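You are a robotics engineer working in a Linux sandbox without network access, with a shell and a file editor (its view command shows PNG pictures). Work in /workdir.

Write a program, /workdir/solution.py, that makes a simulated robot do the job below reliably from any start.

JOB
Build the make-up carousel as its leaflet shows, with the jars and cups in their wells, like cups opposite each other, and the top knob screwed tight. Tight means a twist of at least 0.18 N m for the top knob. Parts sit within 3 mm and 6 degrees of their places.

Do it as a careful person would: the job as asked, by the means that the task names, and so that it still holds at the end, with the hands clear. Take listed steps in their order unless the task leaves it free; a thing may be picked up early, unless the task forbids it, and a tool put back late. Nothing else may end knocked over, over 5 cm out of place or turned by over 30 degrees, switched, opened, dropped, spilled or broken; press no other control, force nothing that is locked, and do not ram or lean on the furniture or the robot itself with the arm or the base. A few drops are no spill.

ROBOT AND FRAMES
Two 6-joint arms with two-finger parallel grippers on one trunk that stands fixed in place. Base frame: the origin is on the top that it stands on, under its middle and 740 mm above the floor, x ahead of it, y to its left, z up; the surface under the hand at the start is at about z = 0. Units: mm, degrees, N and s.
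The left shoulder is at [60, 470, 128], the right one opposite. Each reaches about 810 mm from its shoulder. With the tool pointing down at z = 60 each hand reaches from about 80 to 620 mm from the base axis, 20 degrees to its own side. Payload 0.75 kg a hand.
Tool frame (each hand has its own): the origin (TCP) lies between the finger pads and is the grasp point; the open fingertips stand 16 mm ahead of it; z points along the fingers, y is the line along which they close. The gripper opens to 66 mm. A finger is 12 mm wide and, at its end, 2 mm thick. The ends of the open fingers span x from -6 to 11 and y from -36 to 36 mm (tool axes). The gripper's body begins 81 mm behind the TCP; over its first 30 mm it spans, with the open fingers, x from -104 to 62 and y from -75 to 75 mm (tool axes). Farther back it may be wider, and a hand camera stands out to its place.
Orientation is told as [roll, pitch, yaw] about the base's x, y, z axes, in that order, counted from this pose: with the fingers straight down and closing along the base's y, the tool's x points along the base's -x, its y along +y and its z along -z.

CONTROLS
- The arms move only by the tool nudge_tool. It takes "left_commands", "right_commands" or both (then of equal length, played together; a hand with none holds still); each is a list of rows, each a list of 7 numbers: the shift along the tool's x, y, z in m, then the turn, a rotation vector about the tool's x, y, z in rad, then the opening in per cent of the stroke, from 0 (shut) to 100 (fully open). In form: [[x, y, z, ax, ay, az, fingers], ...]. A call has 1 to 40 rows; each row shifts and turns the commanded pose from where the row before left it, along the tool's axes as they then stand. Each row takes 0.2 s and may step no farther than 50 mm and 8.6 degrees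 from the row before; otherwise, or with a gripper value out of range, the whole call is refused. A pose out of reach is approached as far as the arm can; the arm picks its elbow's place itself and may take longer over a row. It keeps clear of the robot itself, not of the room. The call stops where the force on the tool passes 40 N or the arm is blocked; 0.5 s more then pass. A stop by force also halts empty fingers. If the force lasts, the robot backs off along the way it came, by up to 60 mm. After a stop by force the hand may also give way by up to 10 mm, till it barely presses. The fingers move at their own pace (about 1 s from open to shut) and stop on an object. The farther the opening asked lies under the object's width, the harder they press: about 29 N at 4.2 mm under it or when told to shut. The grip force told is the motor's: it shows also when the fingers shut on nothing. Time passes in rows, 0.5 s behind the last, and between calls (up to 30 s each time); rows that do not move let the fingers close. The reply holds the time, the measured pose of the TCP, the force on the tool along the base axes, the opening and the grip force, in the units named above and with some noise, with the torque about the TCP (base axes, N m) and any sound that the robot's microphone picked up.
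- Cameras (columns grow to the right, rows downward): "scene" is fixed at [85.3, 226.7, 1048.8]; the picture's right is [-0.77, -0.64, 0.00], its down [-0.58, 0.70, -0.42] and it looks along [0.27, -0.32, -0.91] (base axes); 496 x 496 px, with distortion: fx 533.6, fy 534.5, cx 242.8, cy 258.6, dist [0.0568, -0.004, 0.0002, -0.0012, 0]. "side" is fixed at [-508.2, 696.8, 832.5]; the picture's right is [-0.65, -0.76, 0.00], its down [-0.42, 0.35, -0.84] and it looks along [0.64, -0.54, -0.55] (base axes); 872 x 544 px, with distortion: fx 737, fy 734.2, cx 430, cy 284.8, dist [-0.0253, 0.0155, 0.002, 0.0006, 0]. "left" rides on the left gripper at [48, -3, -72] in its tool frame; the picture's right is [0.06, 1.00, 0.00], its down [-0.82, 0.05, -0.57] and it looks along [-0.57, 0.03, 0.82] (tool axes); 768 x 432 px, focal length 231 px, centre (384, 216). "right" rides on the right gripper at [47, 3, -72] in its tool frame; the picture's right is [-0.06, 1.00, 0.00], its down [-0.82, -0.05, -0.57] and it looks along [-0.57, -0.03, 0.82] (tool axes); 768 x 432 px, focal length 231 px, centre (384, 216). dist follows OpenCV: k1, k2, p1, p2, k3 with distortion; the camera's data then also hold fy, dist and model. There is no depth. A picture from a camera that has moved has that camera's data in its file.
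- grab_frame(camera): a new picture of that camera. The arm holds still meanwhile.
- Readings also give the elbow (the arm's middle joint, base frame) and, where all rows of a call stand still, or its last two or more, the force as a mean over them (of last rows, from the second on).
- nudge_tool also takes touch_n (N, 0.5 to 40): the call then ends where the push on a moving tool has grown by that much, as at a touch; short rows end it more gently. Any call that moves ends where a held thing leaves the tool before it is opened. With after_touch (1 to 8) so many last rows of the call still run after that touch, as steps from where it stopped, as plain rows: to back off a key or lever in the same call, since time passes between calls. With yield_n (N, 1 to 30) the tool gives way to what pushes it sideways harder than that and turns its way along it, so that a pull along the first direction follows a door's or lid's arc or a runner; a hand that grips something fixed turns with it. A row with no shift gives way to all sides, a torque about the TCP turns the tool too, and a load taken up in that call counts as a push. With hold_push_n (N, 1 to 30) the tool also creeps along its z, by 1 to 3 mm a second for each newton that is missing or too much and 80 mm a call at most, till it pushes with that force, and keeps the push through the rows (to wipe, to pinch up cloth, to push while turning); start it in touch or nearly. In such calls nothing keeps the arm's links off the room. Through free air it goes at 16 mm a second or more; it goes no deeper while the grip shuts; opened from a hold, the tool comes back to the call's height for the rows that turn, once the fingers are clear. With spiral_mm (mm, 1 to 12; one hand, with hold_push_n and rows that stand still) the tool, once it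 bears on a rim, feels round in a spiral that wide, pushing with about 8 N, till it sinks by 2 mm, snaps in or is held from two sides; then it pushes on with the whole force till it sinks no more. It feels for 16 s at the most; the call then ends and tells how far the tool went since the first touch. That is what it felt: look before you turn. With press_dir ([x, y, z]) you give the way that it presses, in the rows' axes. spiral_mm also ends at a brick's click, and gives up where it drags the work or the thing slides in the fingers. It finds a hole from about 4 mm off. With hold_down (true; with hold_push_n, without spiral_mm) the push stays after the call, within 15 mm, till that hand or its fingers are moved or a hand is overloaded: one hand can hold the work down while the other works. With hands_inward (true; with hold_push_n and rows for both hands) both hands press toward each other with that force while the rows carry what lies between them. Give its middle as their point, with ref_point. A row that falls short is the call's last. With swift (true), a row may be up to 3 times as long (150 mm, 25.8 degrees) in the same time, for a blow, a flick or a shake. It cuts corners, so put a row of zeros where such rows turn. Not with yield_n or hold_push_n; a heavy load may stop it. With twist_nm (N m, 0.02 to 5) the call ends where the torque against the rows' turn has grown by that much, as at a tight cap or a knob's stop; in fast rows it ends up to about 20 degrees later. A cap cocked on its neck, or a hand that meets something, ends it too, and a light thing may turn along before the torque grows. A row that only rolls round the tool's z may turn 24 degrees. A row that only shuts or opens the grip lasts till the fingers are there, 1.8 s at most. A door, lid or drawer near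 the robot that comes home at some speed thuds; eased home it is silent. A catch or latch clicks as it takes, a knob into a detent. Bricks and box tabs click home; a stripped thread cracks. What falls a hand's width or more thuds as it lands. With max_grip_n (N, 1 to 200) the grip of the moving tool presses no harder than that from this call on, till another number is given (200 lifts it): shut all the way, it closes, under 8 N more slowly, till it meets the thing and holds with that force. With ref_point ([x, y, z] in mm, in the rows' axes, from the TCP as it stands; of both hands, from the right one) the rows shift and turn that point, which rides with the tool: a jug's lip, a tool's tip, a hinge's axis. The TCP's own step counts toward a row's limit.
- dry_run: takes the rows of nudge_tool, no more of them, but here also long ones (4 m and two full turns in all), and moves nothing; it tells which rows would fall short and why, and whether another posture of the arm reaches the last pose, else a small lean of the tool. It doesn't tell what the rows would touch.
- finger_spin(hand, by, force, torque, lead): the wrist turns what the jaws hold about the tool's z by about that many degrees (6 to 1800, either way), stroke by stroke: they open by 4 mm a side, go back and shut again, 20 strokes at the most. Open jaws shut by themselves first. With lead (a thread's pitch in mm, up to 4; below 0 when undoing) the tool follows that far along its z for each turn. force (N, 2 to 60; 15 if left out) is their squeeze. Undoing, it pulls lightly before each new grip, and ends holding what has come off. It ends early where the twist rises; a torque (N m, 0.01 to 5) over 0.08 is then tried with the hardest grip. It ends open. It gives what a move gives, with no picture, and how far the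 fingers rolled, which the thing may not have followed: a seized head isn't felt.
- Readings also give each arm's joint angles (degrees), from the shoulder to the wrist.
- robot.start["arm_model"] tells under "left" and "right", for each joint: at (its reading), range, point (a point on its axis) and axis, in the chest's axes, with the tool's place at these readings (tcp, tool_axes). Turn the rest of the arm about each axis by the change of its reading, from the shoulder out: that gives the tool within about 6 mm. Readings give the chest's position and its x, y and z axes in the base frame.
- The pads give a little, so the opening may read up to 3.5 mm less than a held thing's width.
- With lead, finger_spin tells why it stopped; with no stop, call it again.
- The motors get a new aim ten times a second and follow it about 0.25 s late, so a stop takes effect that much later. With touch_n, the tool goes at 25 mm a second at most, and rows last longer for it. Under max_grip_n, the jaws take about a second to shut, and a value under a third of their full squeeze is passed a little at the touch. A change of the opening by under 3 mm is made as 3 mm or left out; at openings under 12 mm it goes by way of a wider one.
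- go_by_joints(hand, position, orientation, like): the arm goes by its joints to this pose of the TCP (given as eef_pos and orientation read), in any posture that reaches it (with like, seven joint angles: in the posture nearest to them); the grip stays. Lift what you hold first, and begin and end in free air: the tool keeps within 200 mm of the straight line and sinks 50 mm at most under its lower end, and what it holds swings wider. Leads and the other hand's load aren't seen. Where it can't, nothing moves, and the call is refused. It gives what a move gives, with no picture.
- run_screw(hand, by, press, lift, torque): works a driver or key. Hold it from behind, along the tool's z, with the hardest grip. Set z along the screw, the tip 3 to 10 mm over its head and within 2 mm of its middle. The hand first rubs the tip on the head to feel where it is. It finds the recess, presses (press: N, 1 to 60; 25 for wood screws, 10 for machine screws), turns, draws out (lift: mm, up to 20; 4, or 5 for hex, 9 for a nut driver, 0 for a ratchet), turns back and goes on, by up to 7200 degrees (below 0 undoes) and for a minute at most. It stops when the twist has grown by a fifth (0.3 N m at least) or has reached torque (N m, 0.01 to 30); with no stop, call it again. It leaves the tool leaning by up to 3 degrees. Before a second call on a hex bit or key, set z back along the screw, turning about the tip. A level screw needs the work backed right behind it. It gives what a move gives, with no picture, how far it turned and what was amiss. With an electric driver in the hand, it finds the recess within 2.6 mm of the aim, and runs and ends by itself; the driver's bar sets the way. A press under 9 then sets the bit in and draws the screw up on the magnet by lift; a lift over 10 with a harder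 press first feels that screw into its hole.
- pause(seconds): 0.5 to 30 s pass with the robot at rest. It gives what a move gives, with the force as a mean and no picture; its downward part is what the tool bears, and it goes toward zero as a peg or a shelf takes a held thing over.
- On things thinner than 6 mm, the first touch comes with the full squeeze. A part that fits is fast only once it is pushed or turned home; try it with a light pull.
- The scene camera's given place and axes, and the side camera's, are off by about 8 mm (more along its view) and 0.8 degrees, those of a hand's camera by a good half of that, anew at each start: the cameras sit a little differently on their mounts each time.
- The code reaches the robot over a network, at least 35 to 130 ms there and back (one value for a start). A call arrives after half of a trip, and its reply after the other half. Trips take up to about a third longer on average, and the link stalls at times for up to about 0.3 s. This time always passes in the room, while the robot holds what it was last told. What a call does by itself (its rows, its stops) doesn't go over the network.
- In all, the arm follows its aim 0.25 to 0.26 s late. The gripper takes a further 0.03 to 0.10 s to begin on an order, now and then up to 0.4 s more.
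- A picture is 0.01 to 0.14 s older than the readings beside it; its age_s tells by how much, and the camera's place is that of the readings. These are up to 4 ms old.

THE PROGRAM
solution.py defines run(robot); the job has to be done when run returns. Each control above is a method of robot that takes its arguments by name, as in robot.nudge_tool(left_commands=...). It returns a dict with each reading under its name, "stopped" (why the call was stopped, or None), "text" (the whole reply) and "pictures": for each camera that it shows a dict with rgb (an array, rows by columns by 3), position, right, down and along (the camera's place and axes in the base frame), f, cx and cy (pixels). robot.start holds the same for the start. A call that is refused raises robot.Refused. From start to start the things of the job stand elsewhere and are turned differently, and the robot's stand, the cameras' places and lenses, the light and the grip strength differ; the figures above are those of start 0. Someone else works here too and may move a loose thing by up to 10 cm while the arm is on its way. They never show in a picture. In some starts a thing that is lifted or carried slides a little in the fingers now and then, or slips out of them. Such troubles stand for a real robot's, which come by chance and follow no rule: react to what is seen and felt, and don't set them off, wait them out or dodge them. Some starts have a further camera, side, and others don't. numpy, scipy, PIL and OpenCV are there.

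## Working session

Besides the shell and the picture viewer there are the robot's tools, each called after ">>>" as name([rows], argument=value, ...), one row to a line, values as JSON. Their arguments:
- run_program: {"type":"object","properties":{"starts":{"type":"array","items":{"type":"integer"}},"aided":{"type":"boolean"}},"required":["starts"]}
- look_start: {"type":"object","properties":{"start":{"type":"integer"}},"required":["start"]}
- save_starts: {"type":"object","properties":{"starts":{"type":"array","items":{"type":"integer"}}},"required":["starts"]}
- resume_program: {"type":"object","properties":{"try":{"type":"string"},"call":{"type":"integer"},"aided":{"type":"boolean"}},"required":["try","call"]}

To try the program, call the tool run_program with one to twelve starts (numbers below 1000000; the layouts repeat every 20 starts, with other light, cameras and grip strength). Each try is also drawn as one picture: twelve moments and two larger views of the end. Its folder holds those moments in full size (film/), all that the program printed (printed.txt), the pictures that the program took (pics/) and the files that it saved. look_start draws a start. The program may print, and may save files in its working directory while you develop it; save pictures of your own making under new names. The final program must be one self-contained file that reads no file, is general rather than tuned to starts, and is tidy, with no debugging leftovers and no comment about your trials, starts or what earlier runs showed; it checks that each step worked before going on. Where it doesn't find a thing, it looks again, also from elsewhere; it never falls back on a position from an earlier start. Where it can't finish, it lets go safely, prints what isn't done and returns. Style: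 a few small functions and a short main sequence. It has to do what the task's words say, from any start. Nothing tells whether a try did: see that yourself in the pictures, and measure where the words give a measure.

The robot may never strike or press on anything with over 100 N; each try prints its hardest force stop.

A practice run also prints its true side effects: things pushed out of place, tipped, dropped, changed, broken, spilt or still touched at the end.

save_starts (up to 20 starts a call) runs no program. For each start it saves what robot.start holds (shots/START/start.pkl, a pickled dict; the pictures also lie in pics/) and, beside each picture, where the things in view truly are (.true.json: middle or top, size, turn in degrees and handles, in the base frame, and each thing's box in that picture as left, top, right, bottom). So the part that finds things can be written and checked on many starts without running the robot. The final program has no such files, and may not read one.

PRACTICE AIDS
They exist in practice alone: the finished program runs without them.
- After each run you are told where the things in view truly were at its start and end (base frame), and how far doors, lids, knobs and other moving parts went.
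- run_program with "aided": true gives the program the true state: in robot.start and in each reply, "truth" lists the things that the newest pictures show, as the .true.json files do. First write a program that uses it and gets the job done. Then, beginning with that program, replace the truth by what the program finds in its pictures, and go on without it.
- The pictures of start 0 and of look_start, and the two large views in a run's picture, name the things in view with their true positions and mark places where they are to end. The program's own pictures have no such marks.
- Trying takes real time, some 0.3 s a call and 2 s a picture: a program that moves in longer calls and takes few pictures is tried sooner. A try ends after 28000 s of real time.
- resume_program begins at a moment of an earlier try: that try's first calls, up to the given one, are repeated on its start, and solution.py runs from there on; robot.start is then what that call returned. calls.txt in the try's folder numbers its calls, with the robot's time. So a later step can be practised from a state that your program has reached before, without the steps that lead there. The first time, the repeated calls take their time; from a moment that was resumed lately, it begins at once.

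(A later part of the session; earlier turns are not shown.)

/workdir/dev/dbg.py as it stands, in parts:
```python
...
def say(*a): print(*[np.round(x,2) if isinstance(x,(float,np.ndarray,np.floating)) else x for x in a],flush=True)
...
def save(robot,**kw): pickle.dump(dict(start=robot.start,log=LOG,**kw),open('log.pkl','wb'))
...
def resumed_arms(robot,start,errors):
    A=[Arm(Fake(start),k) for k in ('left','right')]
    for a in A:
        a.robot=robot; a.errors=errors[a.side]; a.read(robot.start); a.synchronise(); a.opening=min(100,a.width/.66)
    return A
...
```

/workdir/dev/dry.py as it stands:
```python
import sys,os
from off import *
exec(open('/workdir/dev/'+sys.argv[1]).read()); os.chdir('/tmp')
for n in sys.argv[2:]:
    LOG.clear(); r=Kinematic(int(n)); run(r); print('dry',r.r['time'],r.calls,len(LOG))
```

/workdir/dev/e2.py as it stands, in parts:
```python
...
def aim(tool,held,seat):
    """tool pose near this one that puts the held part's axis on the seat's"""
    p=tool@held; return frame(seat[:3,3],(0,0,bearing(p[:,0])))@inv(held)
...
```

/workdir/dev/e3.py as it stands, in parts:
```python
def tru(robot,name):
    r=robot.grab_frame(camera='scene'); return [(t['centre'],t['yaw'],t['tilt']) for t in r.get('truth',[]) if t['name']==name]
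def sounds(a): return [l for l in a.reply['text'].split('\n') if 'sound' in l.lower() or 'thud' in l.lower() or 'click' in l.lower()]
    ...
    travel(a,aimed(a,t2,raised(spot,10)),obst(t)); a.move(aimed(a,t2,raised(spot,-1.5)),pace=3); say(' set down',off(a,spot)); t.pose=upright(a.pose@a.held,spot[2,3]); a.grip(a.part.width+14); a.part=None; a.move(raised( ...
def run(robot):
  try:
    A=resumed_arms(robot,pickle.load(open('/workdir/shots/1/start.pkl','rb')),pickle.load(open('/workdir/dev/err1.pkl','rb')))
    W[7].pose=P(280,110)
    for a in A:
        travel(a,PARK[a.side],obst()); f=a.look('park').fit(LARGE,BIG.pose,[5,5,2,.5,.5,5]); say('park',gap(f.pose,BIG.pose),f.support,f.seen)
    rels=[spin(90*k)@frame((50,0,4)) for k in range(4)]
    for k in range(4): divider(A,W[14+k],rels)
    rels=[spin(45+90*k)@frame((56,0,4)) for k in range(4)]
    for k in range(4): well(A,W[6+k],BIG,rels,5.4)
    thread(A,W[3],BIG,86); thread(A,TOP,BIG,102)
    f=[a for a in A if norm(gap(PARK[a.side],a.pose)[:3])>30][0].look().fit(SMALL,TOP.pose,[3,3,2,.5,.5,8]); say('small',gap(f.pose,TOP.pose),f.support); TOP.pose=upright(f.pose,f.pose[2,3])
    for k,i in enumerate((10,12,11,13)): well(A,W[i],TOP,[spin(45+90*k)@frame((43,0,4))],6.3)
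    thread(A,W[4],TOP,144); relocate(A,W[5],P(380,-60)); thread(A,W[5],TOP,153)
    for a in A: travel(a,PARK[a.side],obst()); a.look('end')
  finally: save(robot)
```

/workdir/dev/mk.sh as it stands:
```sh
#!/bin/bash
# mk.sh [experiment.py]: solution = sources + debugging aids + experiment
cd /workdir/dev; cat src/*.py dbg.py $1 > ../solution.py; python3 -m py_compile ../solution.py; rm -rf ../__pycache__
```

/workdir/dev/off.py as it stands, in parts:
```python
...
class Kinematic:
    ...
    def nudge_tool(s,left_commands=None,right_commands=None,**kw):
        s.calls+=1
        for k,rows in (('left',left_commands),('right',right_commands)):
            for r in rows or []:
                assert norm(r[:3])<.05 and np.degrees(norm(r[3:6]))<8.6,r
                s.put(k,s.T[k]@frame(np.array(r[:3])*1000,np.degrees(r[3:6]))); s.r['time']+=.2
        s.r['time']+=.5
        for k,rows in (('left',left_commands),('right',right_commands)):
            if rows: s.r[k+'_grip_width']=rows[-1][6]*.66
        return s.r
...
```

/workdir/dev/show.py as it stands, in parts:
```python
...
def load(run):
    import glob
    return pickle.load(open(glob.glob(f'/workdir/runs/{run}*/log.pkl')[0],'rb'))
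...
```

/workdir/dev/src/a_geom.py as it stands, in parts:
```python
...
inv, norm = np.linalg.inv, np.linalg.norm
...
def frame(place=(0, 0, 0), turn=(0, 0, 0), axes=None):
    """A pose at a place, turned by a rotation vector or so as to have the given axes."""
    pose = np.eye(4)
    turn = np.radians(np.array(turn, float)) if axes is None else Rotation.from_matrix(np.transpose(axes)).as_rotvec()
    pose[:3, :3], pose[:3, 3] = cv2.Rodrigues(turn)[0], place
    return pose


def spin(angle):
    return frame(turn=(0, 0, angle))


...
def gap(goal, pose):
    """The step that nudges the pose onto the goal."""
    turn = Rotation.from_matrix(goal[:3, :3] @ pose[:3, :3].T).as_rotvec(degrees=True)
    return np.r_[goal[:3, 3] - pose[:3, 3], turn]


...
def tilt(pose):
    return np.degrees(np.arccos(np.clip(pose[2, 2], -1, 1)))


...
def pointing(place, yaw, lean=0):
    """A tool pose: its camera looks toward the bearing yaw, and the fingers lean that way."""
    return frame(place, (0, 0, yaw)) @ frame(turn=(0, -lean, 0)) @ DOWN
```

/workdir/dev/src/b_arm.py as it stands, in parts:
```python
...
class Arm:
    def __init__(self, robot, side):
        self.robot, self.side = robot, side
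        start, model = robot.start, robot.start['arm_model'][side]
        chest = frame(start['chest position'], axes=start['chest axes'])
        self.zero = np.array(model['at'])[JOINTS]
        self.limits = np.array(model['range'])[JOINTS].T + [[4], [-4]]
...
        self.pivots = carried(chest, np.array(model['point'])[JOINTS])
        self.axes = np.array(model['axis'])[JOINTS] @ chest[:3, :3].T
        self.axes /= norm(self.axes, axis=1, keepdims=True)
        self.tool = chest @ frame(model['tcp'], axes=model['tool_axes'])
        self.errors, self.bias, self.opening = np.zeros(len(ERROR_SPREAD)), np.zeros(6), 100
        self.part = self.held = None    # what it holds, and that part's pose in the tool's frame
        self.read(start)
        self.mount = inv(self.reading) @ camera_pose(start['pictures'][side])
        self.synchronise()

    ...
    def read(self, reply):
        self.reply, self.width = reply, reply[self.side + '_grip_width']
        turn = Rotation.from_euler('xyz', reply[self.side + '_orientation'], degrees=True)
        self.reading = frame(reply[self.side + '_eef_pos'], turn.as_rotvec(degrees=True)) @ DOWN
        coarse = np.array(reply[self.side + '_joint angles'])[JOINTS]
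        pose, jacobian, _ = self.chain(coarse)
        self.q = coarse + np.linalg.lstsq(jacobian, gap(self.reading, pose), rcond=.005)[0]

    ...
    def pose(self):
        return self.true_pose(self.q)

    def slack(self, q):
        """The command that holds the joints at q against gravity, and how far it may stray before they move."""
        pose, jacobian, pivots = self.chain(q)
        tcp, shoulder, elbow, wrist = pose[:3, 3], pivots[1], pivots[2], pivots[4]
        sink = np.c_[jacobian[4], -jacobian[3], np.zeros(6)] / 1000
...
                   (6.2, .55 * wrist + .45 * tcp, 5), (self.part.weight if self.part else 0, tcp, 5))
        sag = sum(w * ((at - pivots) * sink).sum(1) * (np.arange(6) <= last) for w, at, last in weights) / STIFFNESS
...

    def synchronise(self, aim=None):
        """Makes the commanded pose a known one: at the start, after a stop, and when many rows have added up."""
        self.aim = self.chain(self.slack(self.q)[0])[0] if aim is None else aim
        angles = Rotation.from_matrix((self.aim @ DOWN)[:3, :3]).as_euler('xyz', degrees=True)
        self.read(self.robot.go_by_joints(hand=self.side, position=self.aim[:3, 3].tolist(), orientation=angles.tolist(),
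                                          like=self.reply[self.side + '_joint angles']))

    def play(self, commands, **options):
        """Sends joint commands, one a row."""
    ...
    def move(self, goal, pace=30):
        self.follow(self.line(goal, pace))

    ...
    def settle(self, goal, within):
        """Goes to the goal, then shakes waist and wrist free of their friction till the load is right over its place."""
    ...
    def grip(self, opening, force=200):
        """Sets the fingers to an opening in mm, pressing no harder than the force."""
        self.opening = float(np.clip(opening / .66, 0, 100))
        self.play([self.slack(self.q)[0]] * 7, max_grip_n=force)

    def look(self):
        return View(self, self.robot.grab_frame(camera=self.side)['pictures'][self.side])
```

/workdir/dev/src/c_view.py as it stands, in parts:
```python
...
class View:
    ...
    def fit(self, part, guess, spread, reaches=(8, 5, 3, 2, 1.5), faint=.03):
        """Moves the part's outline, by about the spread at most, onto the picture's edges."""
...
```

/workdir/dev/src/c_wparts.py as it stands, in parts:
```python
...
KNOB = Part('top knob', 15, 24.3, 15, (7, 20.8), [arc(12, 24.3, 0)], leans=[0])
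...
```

View /tmp/m.png

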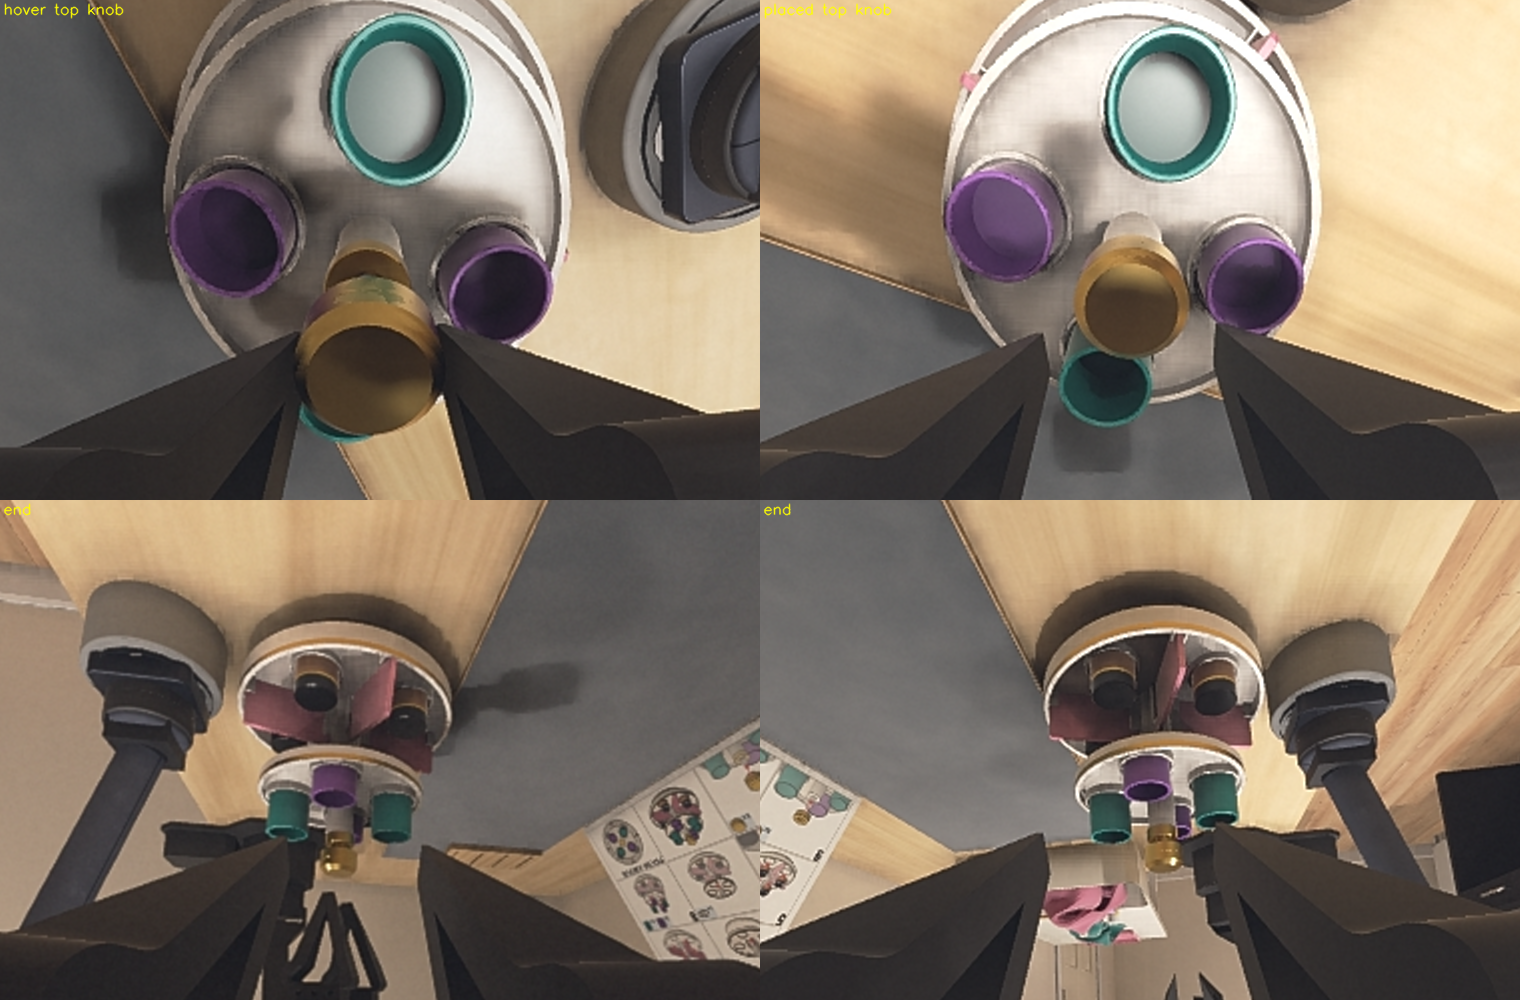

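```bash
cd /workdir/dev; python3 - <<'E'
s=open('/workdir/dev/e3.py').read()
s=s[:s.index('def run(robot)')]+'''def roll(a,angle,step,**k):
    n=int(np.ceil(abs(angle)/step)); rows=[[0,0,0,0,0,float(np.radians(angle/n)),float(a.opening)]]*n+[[0,0,0,0,0,0,float(a.opening)]]*2
    a.read(a.robot.nudge_tool(**{a.side+'_commands':rows},**k)); a.aim=a.aim@spin(angle)
    if a.reply['stopped']: say('STOP',a.reply['stopped']); a.synchronise()
def lag(a): return (inv(a.aim)[:3,:3]@gap(a.aim,a.reading)[3:])[2]
def run(robot):
  try:
    A=resumed_arms(robot,pickle.load(open('/workdir/shots/1/start.pkl','rb')),pickle.load(open('/workdir/dev/err1.pkl','rb')))
    a=A[1]; K=frame((160.5,-19.5,160)); say(a.pose[:3,3],a.q)
    for i in range(17):
        a.grip(40); f=a.look('knob').fit(KNOB,K,[2,2,3,2,2,1],(6,4,3,2,1.5)); K=frame(f.pose[:3,3]); say(i,'knob',K[:3,3],tilt(f.pose),f.support,tru(robot,'carousel foot'))
        T=pointing(K[:3,3]+[0,0,21],170)
        if i: roll(a,-170,22)
        a.move(T,pace=3); a.synchronise(a.aim); a.grip(0); say('  grip',a.width,gap(a.pose,T)[:3])
        for k in range(2):
            roll(a,90,10); say('  lag',lag(a),a.reply['right_ft_torque'],a.reply['right_contact_force'],a.width,sounds(a))
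  finally: save(robot)
'''
open('/workdir/dev/e5.py','w').write(s)
E
sed -i 's/assert norm(r\[:3\])<.05 and np.degrees(norm(r\[3:6\]))<8.6,r/assert norm(r[:3])<.05 and np.degrees(norm(r[3:6]))<8.6 or not any(r[:5]) and abs(np.degrees(r[5]))<24,r/' off.py
python3 dry.py e5.py 1 | tail -3 && ./mk.sh e5.py
```

```text
  lag 0.03 [0.01, -0.01, -0.02] [-0.6, -0.7, -0.5] 0.0 []
  lag 0.03 [0.01, -0.01, -0.02] [-0.6, -0.7, -0.5] 0.0 []
dry 244.69999999999587 103 68
```

```bash
cd /workdir/dev; sed -i 's/\[0,0,21\],170)/[0,0,21],145)/' e5.py; ./mk.sh e5.py
```

```text
(no output)
```

>>> resume_program(try="017_start1", call=524, aided=true)

```text
start 1: the program ran to its end; ended at 1344 s after 156 calls; force stops 0; side effects: none; picture: runs/018_start1/film.png
truly, at the start (base frame, mm): carousel foot middle [390.0, -85.0, 91.0], turned -90.0 degrees; bearing ring middle [170.0, 125.0, 5.0], turned -19.0 degrees; spacer sleeve middle [411.0, 324.0, 16.0], turned 30.0 degrees; collar middle [441.0, 259.0, 13.0], turned 137.0 degrees; large tier middle [425.0, 140.0, 39.0], turned -90.0 degrees; small tier middle [428.0, -301.0, 29.0], turned -4.0 degrees; divider middle [365.0, -435.0, 31.0], turned -90.0 degrees; powder jar middle [289.0, 44.0, 23.0], turned 44.0 degrees; tall cup middle [271.0, -126.0, 27.0], turned 163.0 degrees; divider middle [410.0, -435.0, 31.0], turned -90.0 degrees; powder jar middle [280.0, 110.0, 23.0], turned -90.0 degrees; low cup middle [344.0, -193.0, 21.0], turned 121.0 degrees; divider middle [455.0, -435.0, 31.0], turned -90.0 degrees; powder jar middle [280.0, 175.0, 23.0], turned -90.0 degrees; tall cup middle [251.0, -492.0, 27.0], turned 39.0 degrees; divider middle [500.0, -435.0, 31.0], turned -90.0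 degrees
truly, at the end (base frame, mm): carousel foot middle [160.0, -24.0, 83.0], turned -26.0 degrees; spacer sleeve middle [160.0, -24.0, 94.0], turned -105.0 degrees; collar middle [160.0, -24.0, 148.0], turned 103.0 degrees; large tier middle [159.0, -24.0, 55.0], turned -85.0 degrees; small tier middle [159.0, -24.0, 123.0], turned 46.0 degrees; divider middle [155.0, 25.0, 48.0], turned -85.0 degrees; powder jar middle [202.0, -60.0, 42.0], turned 148.0 degrees; tall cup middle [158.0, 20.0, 125.0], turned -146.0 degrees; divider middle [208.0, -20.0, 48.0], turned -175.0 degrees; powder jar middle [116.0, 11.0, 42.0], turned 112.0 degrees; low cup middle [116.0, -24.0, 119.0], turned -103.0 degrees; divider middle [164.0, -74.0, 48.0], turned -85.0 degrees; powder jar middle [123.0, -68.0, 42.0], turned -16.0 degrees; tall cup middle [160.0, -66.0, 125.0], turned 161.0 degrees; divider middle [107.0, -29.0, 55.0], turned 6.0 degrees; powder jar middle [195.0, 18.0, 42.0], turned 3.0 degrees
6, -0.08, 0.02] [0.3, 2.6, 0.3] 28.4 []
  lag 0.42 [-0.28, 0.09, 0.02] [-0.5, 2.4, 0.0] 28.4 []
7 knob [163.12 -19.42 155.18] 0.07 0.95 [([164.0, -19.0, 83.0], -85.0, 0)]
  grip 28.4 [-0.43  0.33  2.04]
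  lag 0.43 [-0.25, -0.06, 0.06] [1.0, 3.0, 0.0] 28.4 []
  lag 0.43 [-0.12, 0.01, 0.02] [-0.6, -2.4, 0.0] 28.4 []
8 knob [163.3  -19.35 154.52] 0.34 0.92 [([164.0, -19.0, 83.0], -85.0, 0)]
  grip 28.4 [-0.2  -0.03  2.5 ]
  lag 0.63 [-0.26, -0.13, 0.01] [0.4, 2.4, -0.2] 28.4 []
  lag 0.43 [-0.35, 0.12, 0.05] [1.4, 3.2, 0.2] 28.4 []
9 knob [163.14 -19.21 153.94] 0.12 0.87 [([164.0, -19.0, 83.0], -85.0, 0)]
  grip 28.4 [-0.35  0.43  2.18]
  lag 0.43 [-0.08, -0.09, 0.04] [-1.0, -2.8, -0.5] 28.4 []
  lag 0.33 [-0.05, -0.08, 0.03] [0.0, -2.3, 0.0] 28.4 []
10 knob [163.24 -18.81 153.33] 0.2 0.83 [([164.0, -19.0, 83.0], -85.0, 0)]
  grip 28.4 [-0.65  0.64  2.  ]
  lag 0.63 [-0.18, -0.03, 0.03] [-0.2, 0.1, 0.1] 28.4 []
  lag 0.32 [0.0, -0.04, 0.01] [-0.7, -2.7, 0.6] 28.4 []
11 knob [163.31 -18.3  152.64] 0.22 0.79 [([164.0, -18.0, 83.0], -86.0, 0)]
  grip 28.4 [0.08 0.43 1.09]
  lag 0.43 [-0.12, -0.07, 0.03] [-0.3, -0.1, 0.7] 28.4 []
  lag 0.42 [0.06, 0.07, 0.04] [-0.4, -3.3, 0.0] 28.4 []
12 knob [163.48 -17.99 152.03] 0.27 0.88 [([164.0, -18.0, 83.0], -86.0, 0)]
  grip 28.4 [-0.1  -0.09  0.59]
  lag 0.33 [-0.1, 0.05, 0.08] [0.7, 1.4, 0.1] 28.4 []
  lag 1.12 [0.11, 0.1, 0.1] [0.8, -2.0, -1.4] 28.4 []
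13 knob [163.83 -17.89 151.78] 0.12 0.93 [([164.0, -17.0, 83.0], 177.0, 0)]
  grip 28.8 [-0.14  0.02  1.84]
  lag 1.03 [-0.15, -0.15, 0.11] [0.0, 0.0, 0.8] 28.1 []
  lag 1.03 [0.22, 0.02, 0.14] [-1.1, -3.9, -2.1] 24.8 []
14 knob [163.35 -17.26 156.77] 0.5 0.37 [([172.0, -24.0, 83.0], 39.0, 0)]
  grip 27.4 [0.45 0.79 1.97]
STOP stopped in row 4 (right hand): the held thing left the tool; the commanded pose is now the measured one
  lag 0.32 [-0.01, 0.05, 0.05] [-0.9, 2.1, -1.7] 0.0 []
  lag 0.03 [-0.09, 0.07, 0.0] [1.0, 1.8, 0.8] 0.0 []
15 knob [163.15 -14.95 160.2 ] 1.43 0.32 [([171.0, -30.0, 88.0], 46.0, 4)]
  grip 28.4 [-2.46  0.37  1.74]
  lag 1.03 [0.13, 0.07, 0.16] [0.3, -0.6, -0.1] 25.9 []
STOP stopped in row 4 (right hand): the held thing left the tool; the commanded pose is now the measured one
  lag 0.14 [0.03, 0.04, -0.01] [0.6, 0.6, -0.8] 0.0 []
16 knob [164.36 -14.77 155.45] 0.72 0.33 [([156.0, -24.0, 83.0], -22.0, 0)]
  grip 0.0 [-7.06  7.87 15.76]
  lag 0.43 [0.05, -0.05, 0.03] [0.4, -1.7, -1.9] 0.0 []
  lag 0.41 [-0.02, 0.02, 0.02] [0.6, 1.6, -0.1] 0.0 []
```

```bash
cd /workdir/runs/018_start1; cat printed.txt | cut -c1-120 | tr -s ' ' | head -50
```

```text
[162.71 -16.48 183.75] [77.28 21.67 68.79 -0.68 89.92 2.94]
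0 knob [161.52 -20.18 159.35] 0.16 0.88 [([162.0, -20.0, 83.0], -60.0, 0)]
 grip 28.1 [ 0.46 -0. -1.25]
 lag 0.74 [-0.23, -0.08, 0.04] [0.2, 2.9, -0.1] 28.1 []
 lag 0.63 [-0.11, 0.04, 0.07] [0.2, -0.3, 0.6] 28.1 []
1 knob [162.22 -20.78 158.7 ] 0.17 0.9 [([163.0, -21.0, 83.0], -75.0, 0)]
 grip 28.1 [ 0.38 -0.11 0.4 ]
 lag 0.64 [-0.15, 0.01, 0.04] [0.3, 0.3, 1.0] 28.1 []
 lag 0.42 [0.13, 0.05, 0.08] [0.1, -0.9, -0.2] 28.1 []
2 knob [163.07 -20.99 158.25] 0.09 0.91 [([164.0, -20.0, 83.0], -81.0, 0)]
 grip 28.1 [0.03 0.31 0.45]
 lag 0.34 [0.05, 0.03, 0.02] [-1.2, -2.7, -0.2] 28.1 []
 lag 0.43 [0.07, 0.09, 0.01] [-1.3, -0.2, -0.8] 28.1 []
3 knob [163.11 -20.74 157.68] 0.16 0.9 [([164.0, -21.0, 83.0], -82.0, 0)]
 grip 28.4 [-0.52 0.26 1.13]
 lag 0.23 [-0.19, -0.07, 0.05] [0.0, 0.7, 0.3] 28.4 []
 lag 0.52 [0.02, -0.07, 0.04] [0.4, -1.1, -0.3] 28.4 []
4 knob [163.22 -20.59 157.18] 0.29 0.96 [([164.0, -20.0, 83.0], -83.0, 0)]
 grip 28.4 [-0.83 1.21 1.84]
 lag 0.43 [-0.27, -0.06, 0.01] [0.0, 1.0, 0.9] 28.4 []
 lag 0.23 [-0.12, -0.01, 0.08] [-0.3, -2.6, -0.3] 28.4 []
5 knob [162.83 -19.81 156.44] 0.18 0.88 [([164.0, -19.0, 83.0], -84.0, 0)]
 grip 28.4 [0.06 0.13 2.48]
 lag 0.43 [-0.21, -0.13, 0.03] [-0.4, 0.8, -0.3] 28.4 []
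 lag 0.43 [-0.22, 0.0, 0.03] [-0.3, 1.5, 0.0] 28.4 []
6 knob [163.06 -19.61 155.7 ] 0.15 0.84 [([164.0, -19.0, 83.0], -85.0, 0)]
 grip 28.4 [-0.07 0.23 1.42]
 lag 0.53 [-0.26, -0.08, 0.02] [0.3, 2.6, 0.3] 28.4 []
 lag 0.42 [-0.28, 0.09, 0.02] [-0.5, 2.4, 0.0] 28.4 []
7 knob [163.12 -19.42 155.18] 0.07 0.95 [([164.0, -19.0, 83.0], -85.0, 0)]
 grip 28.4 [-0.43 0.33 2.04]
 lag 0.43 [-0.25, -0.06, 0.06] [1.0, 3.0, 0.0] 28.4 []
 lag 0.43 [-0.12, 0.01, 0.02] [-0.6, -2.4, 0.0] 28.4 []
8 knob [163.3 -19.35 154.52] 0.34 0.92 [([164.0, -19.0, 83.0], -85.0, 0)]
 grip 28.4 [-0.2 -0.03 2.5 ]
 lag 0.63 [-0.26, -0.13, 0.01] [0.4, 2.4, -0.2] 28.4 []
 lag 0.43 [-0.35, 0.12, 0.05] [1.4, 3.2, 0.2] 28.4 []
9 knob [163.14 -19.21 153.94] 0.12 0.87 [([164.0, -19.0, 83.0], -85.0, 0)]
 grip 28.4 [-0.35 0.43 2.18]
 lag 0.43 [-0.08, -0.09, 0.04] [-1.0, -2.8, -0.5] 28.4 []
 lag 0.33 [-0.05, -0.08, 0.03] [0.0, -2.3, 0.0] 28.4 []
10 knob [163.24 -18.81 153.33] 0.2 0.83 [([164.0, -19.0, 83.0], -85.0, 0)]
 grip 28.4 [-0.65 0.64 2. ]
 lag 0.63 [-0.18, -0.03, 0.03] [-0.2, 0.1, 0.1] 28.4 []
 lag 0.32 [0.0, -0.04, 0.01] [-0.7, -2.7, 0.6] 28.4 []
11 knob [163.31 -18.3 152.64] 0.22 0.79 [([164.0, -18.0, 83.0], -86.0, 0)]
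 grip 28.4 [0.08 0.43 1.09]
 lag 0.43 [-0.12, -0.07, 0.03] [-0.3, -0.1, 0.7] 28.4 []
 lag 0.42 [0.06, 0.07, 0.04] [-0.4, -3.3, 0.0] 28.4 []
12 knob [163.48 -17.99 152.03] 0.27 0.88 [([164.0, -18.0, 83.0], -86.0, 0)]
```

```bash
cd /workdir/dev; sed -n 630,637p ../runs/018_start1/calls.txt; python3 - <<'E'
p='/workdir/dev/src/b_arm.py'; s=open(p).read()
s=s.replace('''    def slack(self, q):
        """The command that holds the joints at q against gravity, and how far it may stray before they move."""
''','''    def slack(self, q):
        """The command that holds the joints at q, and how far it may stray before they move."""
''').replace("(self.part.weight if self.part else 0, tcp, 5))","((self.part.weight if self.part else 0) - self.press, tcp, 5))")
s=s.replace("        self.part = self.held = None ","        self.press = 0                  # the force with which it is to bear down\n        self.part = self.held = None ")
open(p,'w').write(s)
s=open('/workdir/dev/e5.py').read()
s=s[:s.index('def run(robot)')]+'''def run(robot):
  try:
    A=resumed_arms(robot,pickle.load(open('/workdir/shots/1/start.pkl','rb')),pickle.load(open('/workdir/dev/err1.pkl','rb')))
    a=A[1]; K=frame((163.4,-18,152)); say(a.pose[:3,3],a.q)
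    def see():
        a.grip(40); f=a.look('knob').fit(KNOB,K,[2,2,3,2,2,1],(6,4,3,2,1.5)); K[:3,3]=f.pose[:3,3]; say('knob',K[:3,3],tilt(f.pose),f.support,tru(robot,'carousel foot'))
    def stroke(F,steps):
        T=pointing(K[:3,3]+[0,0,20],100); a.move(T); a.settle(T,1); a.synchronise(a.aim); a.grip(0); q=a.q.copy(); a.press=F; a.play([a.slack(q)[0]]*4); say('press',F,gap(a.pose,T),a.reply['right_contact_force'])
        c=a.slack(q)[0]; e=np.eye(6)[5]
        for d in steps:
            n=int(abs(d)/6)+1; a.play([c+e*d*k/n for k in range(1,n+1)]+[c+e*d]); c=c+e*d
            say('  at',a.q[5]-q[5],'lag',c[5]-a.q[5],a.reply['right_ft_torque'][2],a.reply['right_contact_force'],a.width,gap(a.pose,T)[:3],tru(robot,'carousel foot')[0][1],sounds(a))
        q[5]=a.q[5]; a.press=0; a.play([a.slack(q)[0]]*3); see()
    see()
    stroke(15,[30,20]+[8]*9)
    stroke(15,[-1,-1,-1,-2,-4,-8])
    stroke(25,[8]*6)
    stroke(25,[-1,-1,-1,-2,-4,-8,-16])
  finally: save(robot)
'''
open('/workdir/dev/e5.py','w').write(s)
E
sed -i "s/return \[(t\['centre'\],t\['yaw'\],t\['tilt'\]) for t in r.get('truth',\[\]) if t\['name'\]==name\]/& or [(0,0,0)]/" e3.py e5.py
python3 dry.py e5.py 1 | tail -2 && ./mk.sh e5.py
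```

```text
630 1260.3 s go_by_joints
631 1262.3 s nudge_tool
632 1265.0 s nudge_tool
633 1267.8 s nudge_tool
634 1269.8 s nudge_tool
635 1269.8 s grab_frame
636 1269.9 s grab_frame
637 1272.4 s nudge_tool
knob [163.4  -21.48 154.32] 1.07 0.28 [(0, 0, 0)]
dry 83.70000000000041 55 60
```

```bash
cd /workdir/dev; ls; wc -l src/*.py e3.py e5.py e1.py e2.py dbg.py off.py; cat src/a_geom.py src/b_arm.py
```

```text
cal0.py
dbg.py
dry.py
e1.py
e2.py
e3.py
e4.py
e5.py
err0.pkl
err1.pkl
err2.pkl
fr.py
fr2.py
fr3.py
lib0.py
lib1.py
lib2.py
lib3.py
mk.sh
mont.py
off.py
poses_large.pkl
poses_small.pkl
poses_small2.pkl
show.py
src
t1.py
t10.py
t11.py
t12.py
t2.py
t3.py
t4.py
t5.py
t6.py
t7.py
t8.py
t9.py
vis0.py
   67 src/a_geom.py
  174 src/b_arm.py
   92 src/c_view.py
  108 src/c_wparts.py
   39 src/d_cal.py
   75 src/e_plan.py
  112 e3.py
  120 e5.py
   36 e1.py
   79 e2.py
   34 dbg.py
   69 off.py
 1005 total
"""Builds the make-up carousel with two arms and their hand cameras. Units: mm, degrees, N."""
import itertools

import cv2
import numpy as np
from scipy.ndimage import maximum_filter1d
from scipy.spatial.transform import Rotation

inv, norm = np.linalg.inv, np.linalg.norm


class Trouble(Exception):
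    """A step did not work out."""


# ---------------------------------------------------------------- poses (4 x 4 matrices)

def frame(place=(0, 0, 0), turn=(0, 0, 0), axes=None):
    """A pose at a place, turned by a rotation vector or so as to have the given axes."""
    pose = np.eye(4)
    turn = np.radians(np.array(turn, float)) if axes is None else Rotation.from_matrix(np.transpose(axes)).as_rotvec()
    pose[:3, :3], pose[:3, 3] = cv2.Rodrigues(turn)[0], place
    return pose


def spin(angle):
    return frame(turn=(0, 0, angle))


def raised(pose, height):
    return frame((0, 0, height)) @ pose


def nudged(pose, step):
    """The pose shifted and turned about its own origin, along the base's axes."""
    return frame(pose[:3, 3] + step[:3], step[3:]) @ frame(-pose[:3, 3]) @ pose


def gap(goal, pose):
    """The step that nudges the pose onto the goal."""
    turn = Rotation.from_matrix(goal[:3, :3] @ pose[:3, :3].T).as_rotvec(degrees=True)
    return np.r_[goal[:3, 3] - pose[:3, 3], turn]


def carried(pose, points):
    return np.asarray(points, float) @ pose[:3, :3].T + pose[:3, 3]


def bearing(vector):
    return np.degrees(np.arctan2(vector[1], vector[0]))


def wrapped(angle, period=360):
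    return (angle + period / 2) % period - period / 2


def tilt(pose):
    return np.degrees(np.arccos(np.clip(pose[2, 2], -1, 1)))


DOWN = frame(turn=(0, 180, 0))


def pointing(place, yaw, lean=0):
    """A tool pose: its camera looks toward the bearing yaw, and the fingers lean that way."""
    return frame(place, (0, 0, yaw)) @ frame(turn=(0, -lean, 0)) @ DOWN



# ---------------------------------------------------------------- an arm

JOINTS = [0, 1, 3, 4, 5, 6]
STIFFNESS = np.radians([43, 265, 227, 78, 37, 10])      # N m a degree
FRICTION = np.array([.1, .15, .38, .15, .18, .16])      # degrees by which an unloaded joint trails
# What is learnt of an arm: joint offsets (6), the pose of its base (6) and that of its camera (6).
ERROR_SPREAD = np.array([1, .6, .6, 2.5, 2.5, 2.5, 4, 4, 2, .4, .4, .1, 4, 4, 8, .4, .4, .4])


class Arm:
    def __init__(self, robot, side):
        self.robot, self.side = robot, side
        start, model = robot.start, robot.start['arm_model'][side]
        chest = frame(start['chest position'], axes=start['chest axes'])
        self.zero = np.array(model['at'])[JOINTS]
        self.limits = np.array(model['range'])[JOINTS].T + [[4], [-4]]
        self.limits[1, 4] -= 9      # a wrist bent to its limit is not where it reads
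        self.pivots = carried(chest, np.array(model['point'])[JOINTS])
        self.axes = np.array(model['axis'])[JOINTS] @ chest[:3, :3].T
        self.axes /= norm(self.axes, axis=1, keepdims=True)
        self.tool = chest @ frame(model['tcp'], axes=model['tool_axes'])
        self.errors, self.bias, self.opening = np.zeros(len(ERROR_SPREAD)), np.zeros(6), 100
        self.press = 0                  # the force with which it is to bear down
        self.part = self.held = None    # what it holds, and that part's pose in the tool's frame
        self.read(start)
        self.mount = inv(self.reading) @ camera_pose(start['pictures'][side])
        self.synchronise()

    def chain(self, q):
        """The tool's pose, its Jacobian (per degree) and the joints' places at these joint angles."""
        pose, axes, pivots = np.eye(4), np.zeros((6, 3)), np.zeros((6, 3))
        for j, angle in enumerate(q - self.zero):
            axes[j], pivots[j] = pose[:3, :3] @ self.axes[j], carried(pose, self.pivots[j])
            link = frame(turn=self.axes[j] * angle)
            link[:3, 3] = self.pivots[j] - link[:3, :3] @ self.pivots[j]
            pose = pose @ link
        pose = pose @ self.tool
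        return pose, np.vstack([np.radians(np.cross(axes, pose[:3, 3] - pivots).T), axes.T]), pivots

    def true_pose(self, q, errors=None):
        """Where the tool really is when the motors read q."""
        errors = self.errors if errors is None else errors
        return frame(self.pivots[0] + errors[6:9], errors[9:12]) @ frame(-self.pivots[0]) @ self.chain(q + errors[:6])[0]

    def camera(self, q, errors=None):
        errors = self.errors if errors is None else errors
        return self.true_pose(q, errors) @ self.mount @ frame(errors[12:15], errors[15:])

    def nearest(self, goal, q=None):
        """The joint angles that bring the tool nearest to the goal; its place counts before its direction."""
        if q is None:
            waist = bearing(goal[:3, 3] - self.pivots[0]) - bearing(self.pivots[4] - self.pivots[0])
            q = np.array([self.zero[0] + wrapped(waist) * self.axes[0, 2], 10, 70, 0, 90, 0])
            pose, jacobian, _ = self.chain(q)
            q[5] = gap(goal, pose)[3:] @ jacobian[3:, 5]
        weight = np.array([1, 1, 1, .4, .4, .4])
        for _ in range(15):
            error, jacobian = gap(goal, self.true_pose(q)) * weight, self.chain(q)[1] * weight[:, None]
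            for _ in range(2):
                step = np.linalg.solve(jacobian.T @ jacobian + .002 * np.eye(6), jacobian.T @ error)
                jacobian *= (q != np.where(step > 0, self.limits[1], self.limits[0]))
            if abs(step).max() < .005:
                break
            q = np.clip(q + step * min(1, 25 / abs(step).max()), *self.limits)
        return q

    def solve(self, goal):
        """The joint angles that put the tool at the goal, or None."""
        q = self.nearest(goal)
        return q if norm(gap(goal, self.true_pose(q))) < .3 else None

    def read(self, reply):
        self.reply, self.width = reply, reply[self.side + '_grip_width']
        turn = Rotation.from_euler('xyz', reply[self.side + '_orientation'], degrees=True)
        self.reading = frame(reply[self.side + '_eef_pos'], turn.as_rotvec(degrees=True)) @ DOWN
        coarse = np.array(reply[self.side + '_joint angles'])[JOINTS]
        pose, jacobian, _ = self.chain(coarse)
        self.q = coarse + np.linalg.lstsq(jacobian, gap(self.reading, pose), rcond=.005)[0]

    @property
    def pose(self):
        return self.true_pose(self.q)

    def slack(self, q):
        """The command that holds the joints at q, and how far it may stray before they move."""
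        pose, jacobian, pivots = self.chain(q)
        tcp, shoulder, elbow, wrist = pose[:3, 3], pivots[1], pivots[2], pivots[4]
        sink = np.c_[jacobian[4], -jacobian[3], np.zeros(6)] / 1000
        weights = ((8, (shoulder + elbow) / 2, 1), (5.5, (elbow + wrist) / 2, 2),
                   (6.2, .55 * wrist + .45 * tcp, 5), ((self.part.weight if self.part else 0) - self.press, tcp, 5))
        sag = sum(w * ((at - pivots) * sink).sum(1) * (np.arange(6) <= last) for w, at, last in weights) / STIFFNESS
        return q - sag - self.bias, FRICTION + abs(sag) * [0, .5, 0, 0, 0, 0]

    def synchronise(self, aim=None):
        """Makes the commanded pose a known one: at the start, after a stop, and when many rows have added up."""
        self.aim = self.chain(self.slack(self.q)[0])[0] if aim is None else aim
        angles = Rotation.from_matrix((self.aim @ DOWN)[:3, :3]).as_euler('xyz', degrees=True)
        self.read(self.robot.go_by_joints(hand=self.side, position=self.aim[:3, 3].tolist(), orientation=angles.tolist(),
                                          like=self.reply[self.side + '_joint angles']))

    def play(self, commands, **options):
        """Sends joint commands, one a row."""
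        rows = []
        for q in commands:
            aim = self.chain(q)[0]
            step = gap(inv(self.aim) @ aim, np.eye(4))
            rows.append([*(step[:3] / 1000).tolist(), *np.radians(step[3:]).tolist(), float(self.opening)])
            self.aim = aim
        for first in range(0, len(rows), 40):
            self.read(self.robot.nudge_tool(**{self.side + '_commands': rows[first:first + 40]}, **options))
            if self.reply['stopped']:
                reason = self.reply['stopped']
                self.synchronise()
                raise Trouble(f'the {self.side} arm was stopped: {reason}')

    def line(self, goal, pace):
        """Postures, a pace apart, that take the tool in a straight line to the goal."""
        end, origin = self.nearest(goal), self.pose[:3, 3]
        count = int(max(norm(goal[:3, 3] - origin) / pace, abs(end - self.q).max() / 8)) + 1
        postures = []
        for share in np.arange(1, count + 1) / count:
            blend = self.q + share * (end - self.q)
            way = self.true_pose(blend)
            way[:3, 3] = origin + share * (goal[:3, 3] - origin)
            postures.append(self.nearest(way, blend))
        return postures

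    def follow(self, postures, dwell=3):
        """Goes through the postures, leading each joint by its friction."""
        commands = []
        for first, last in zip([self.q] + postures, postures):
            step = gap(self.chain(last)[0], self.chain(first)[0])
            count = int(max(norm(step[:3]) / 33, norm(step[3:]) / 6, abs(last - first).max() / 9)) + 1
            for q in np.linspace(first, last, count + 1)[1:]:
                middle, band = self.slack(q)
                commands.append(middle + band * np.clip((last - first) / .1, -1, 1))
        self.play(commands + commands[-1:] * dwell + [middle])

    def move(self, goal, pace=30):
        self.follow(self.line(goal, pace))

    def arrive(self, goal):
        """Ends a free move at the goal, and learns from it how far the joints rest off their aim."""
        self.synchronise(self.aim)
        self.move(goal, 20)
        self.bias += .25 * np.clip(self.q - self.nearest(goal), -.4, .4)

    def settle(self, goal, within):
        """Goes to the goal, then shakes waist and wrist free of their friction till the load is right over its place."""
        self.move(goal, 6)
        point, free = self.held if self.part else frame(PAD), [0, 4]
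        aim, trim = self.nearest(goal), 0
        for attempt in range(6):
            miss = (goal @ point - self.pose @ point)[:2, 3]
            if norm(miss) < within:
                break
            levers = [(self.true_pose(self.q + change) @ point - self.pose @ point)[:2, 3] for change in np.eye(6)[free]]
            step = np.linalg.solve(np.transpose(levers), miss)
            trim += .35 * step * (attempt > 0)
            aim[free] = self.q[free] + step + trim
            middle, band = self.slack(aim)
            swing = np.zeros(6)
            swing[free] = band[free] * np.sign(step)
            self.play([middle + swing * size for size in (4, -3.2, 2.5, -2, 1.6, -1.3, 1, 0)])

    def grip(self, opening, force=200):
        """Sets the fingers to an opening in mm, pressing no harder than the force."""
        self.opening = float(np.clip(opening / .66, 0, 100))
        self.play([self.slack(self.q)[0]] * 7, max_grip_n=force)

    def look(self):
        return View(self, self.robot.grab_frame(camera=self.side)['pictures'][self.side])
```

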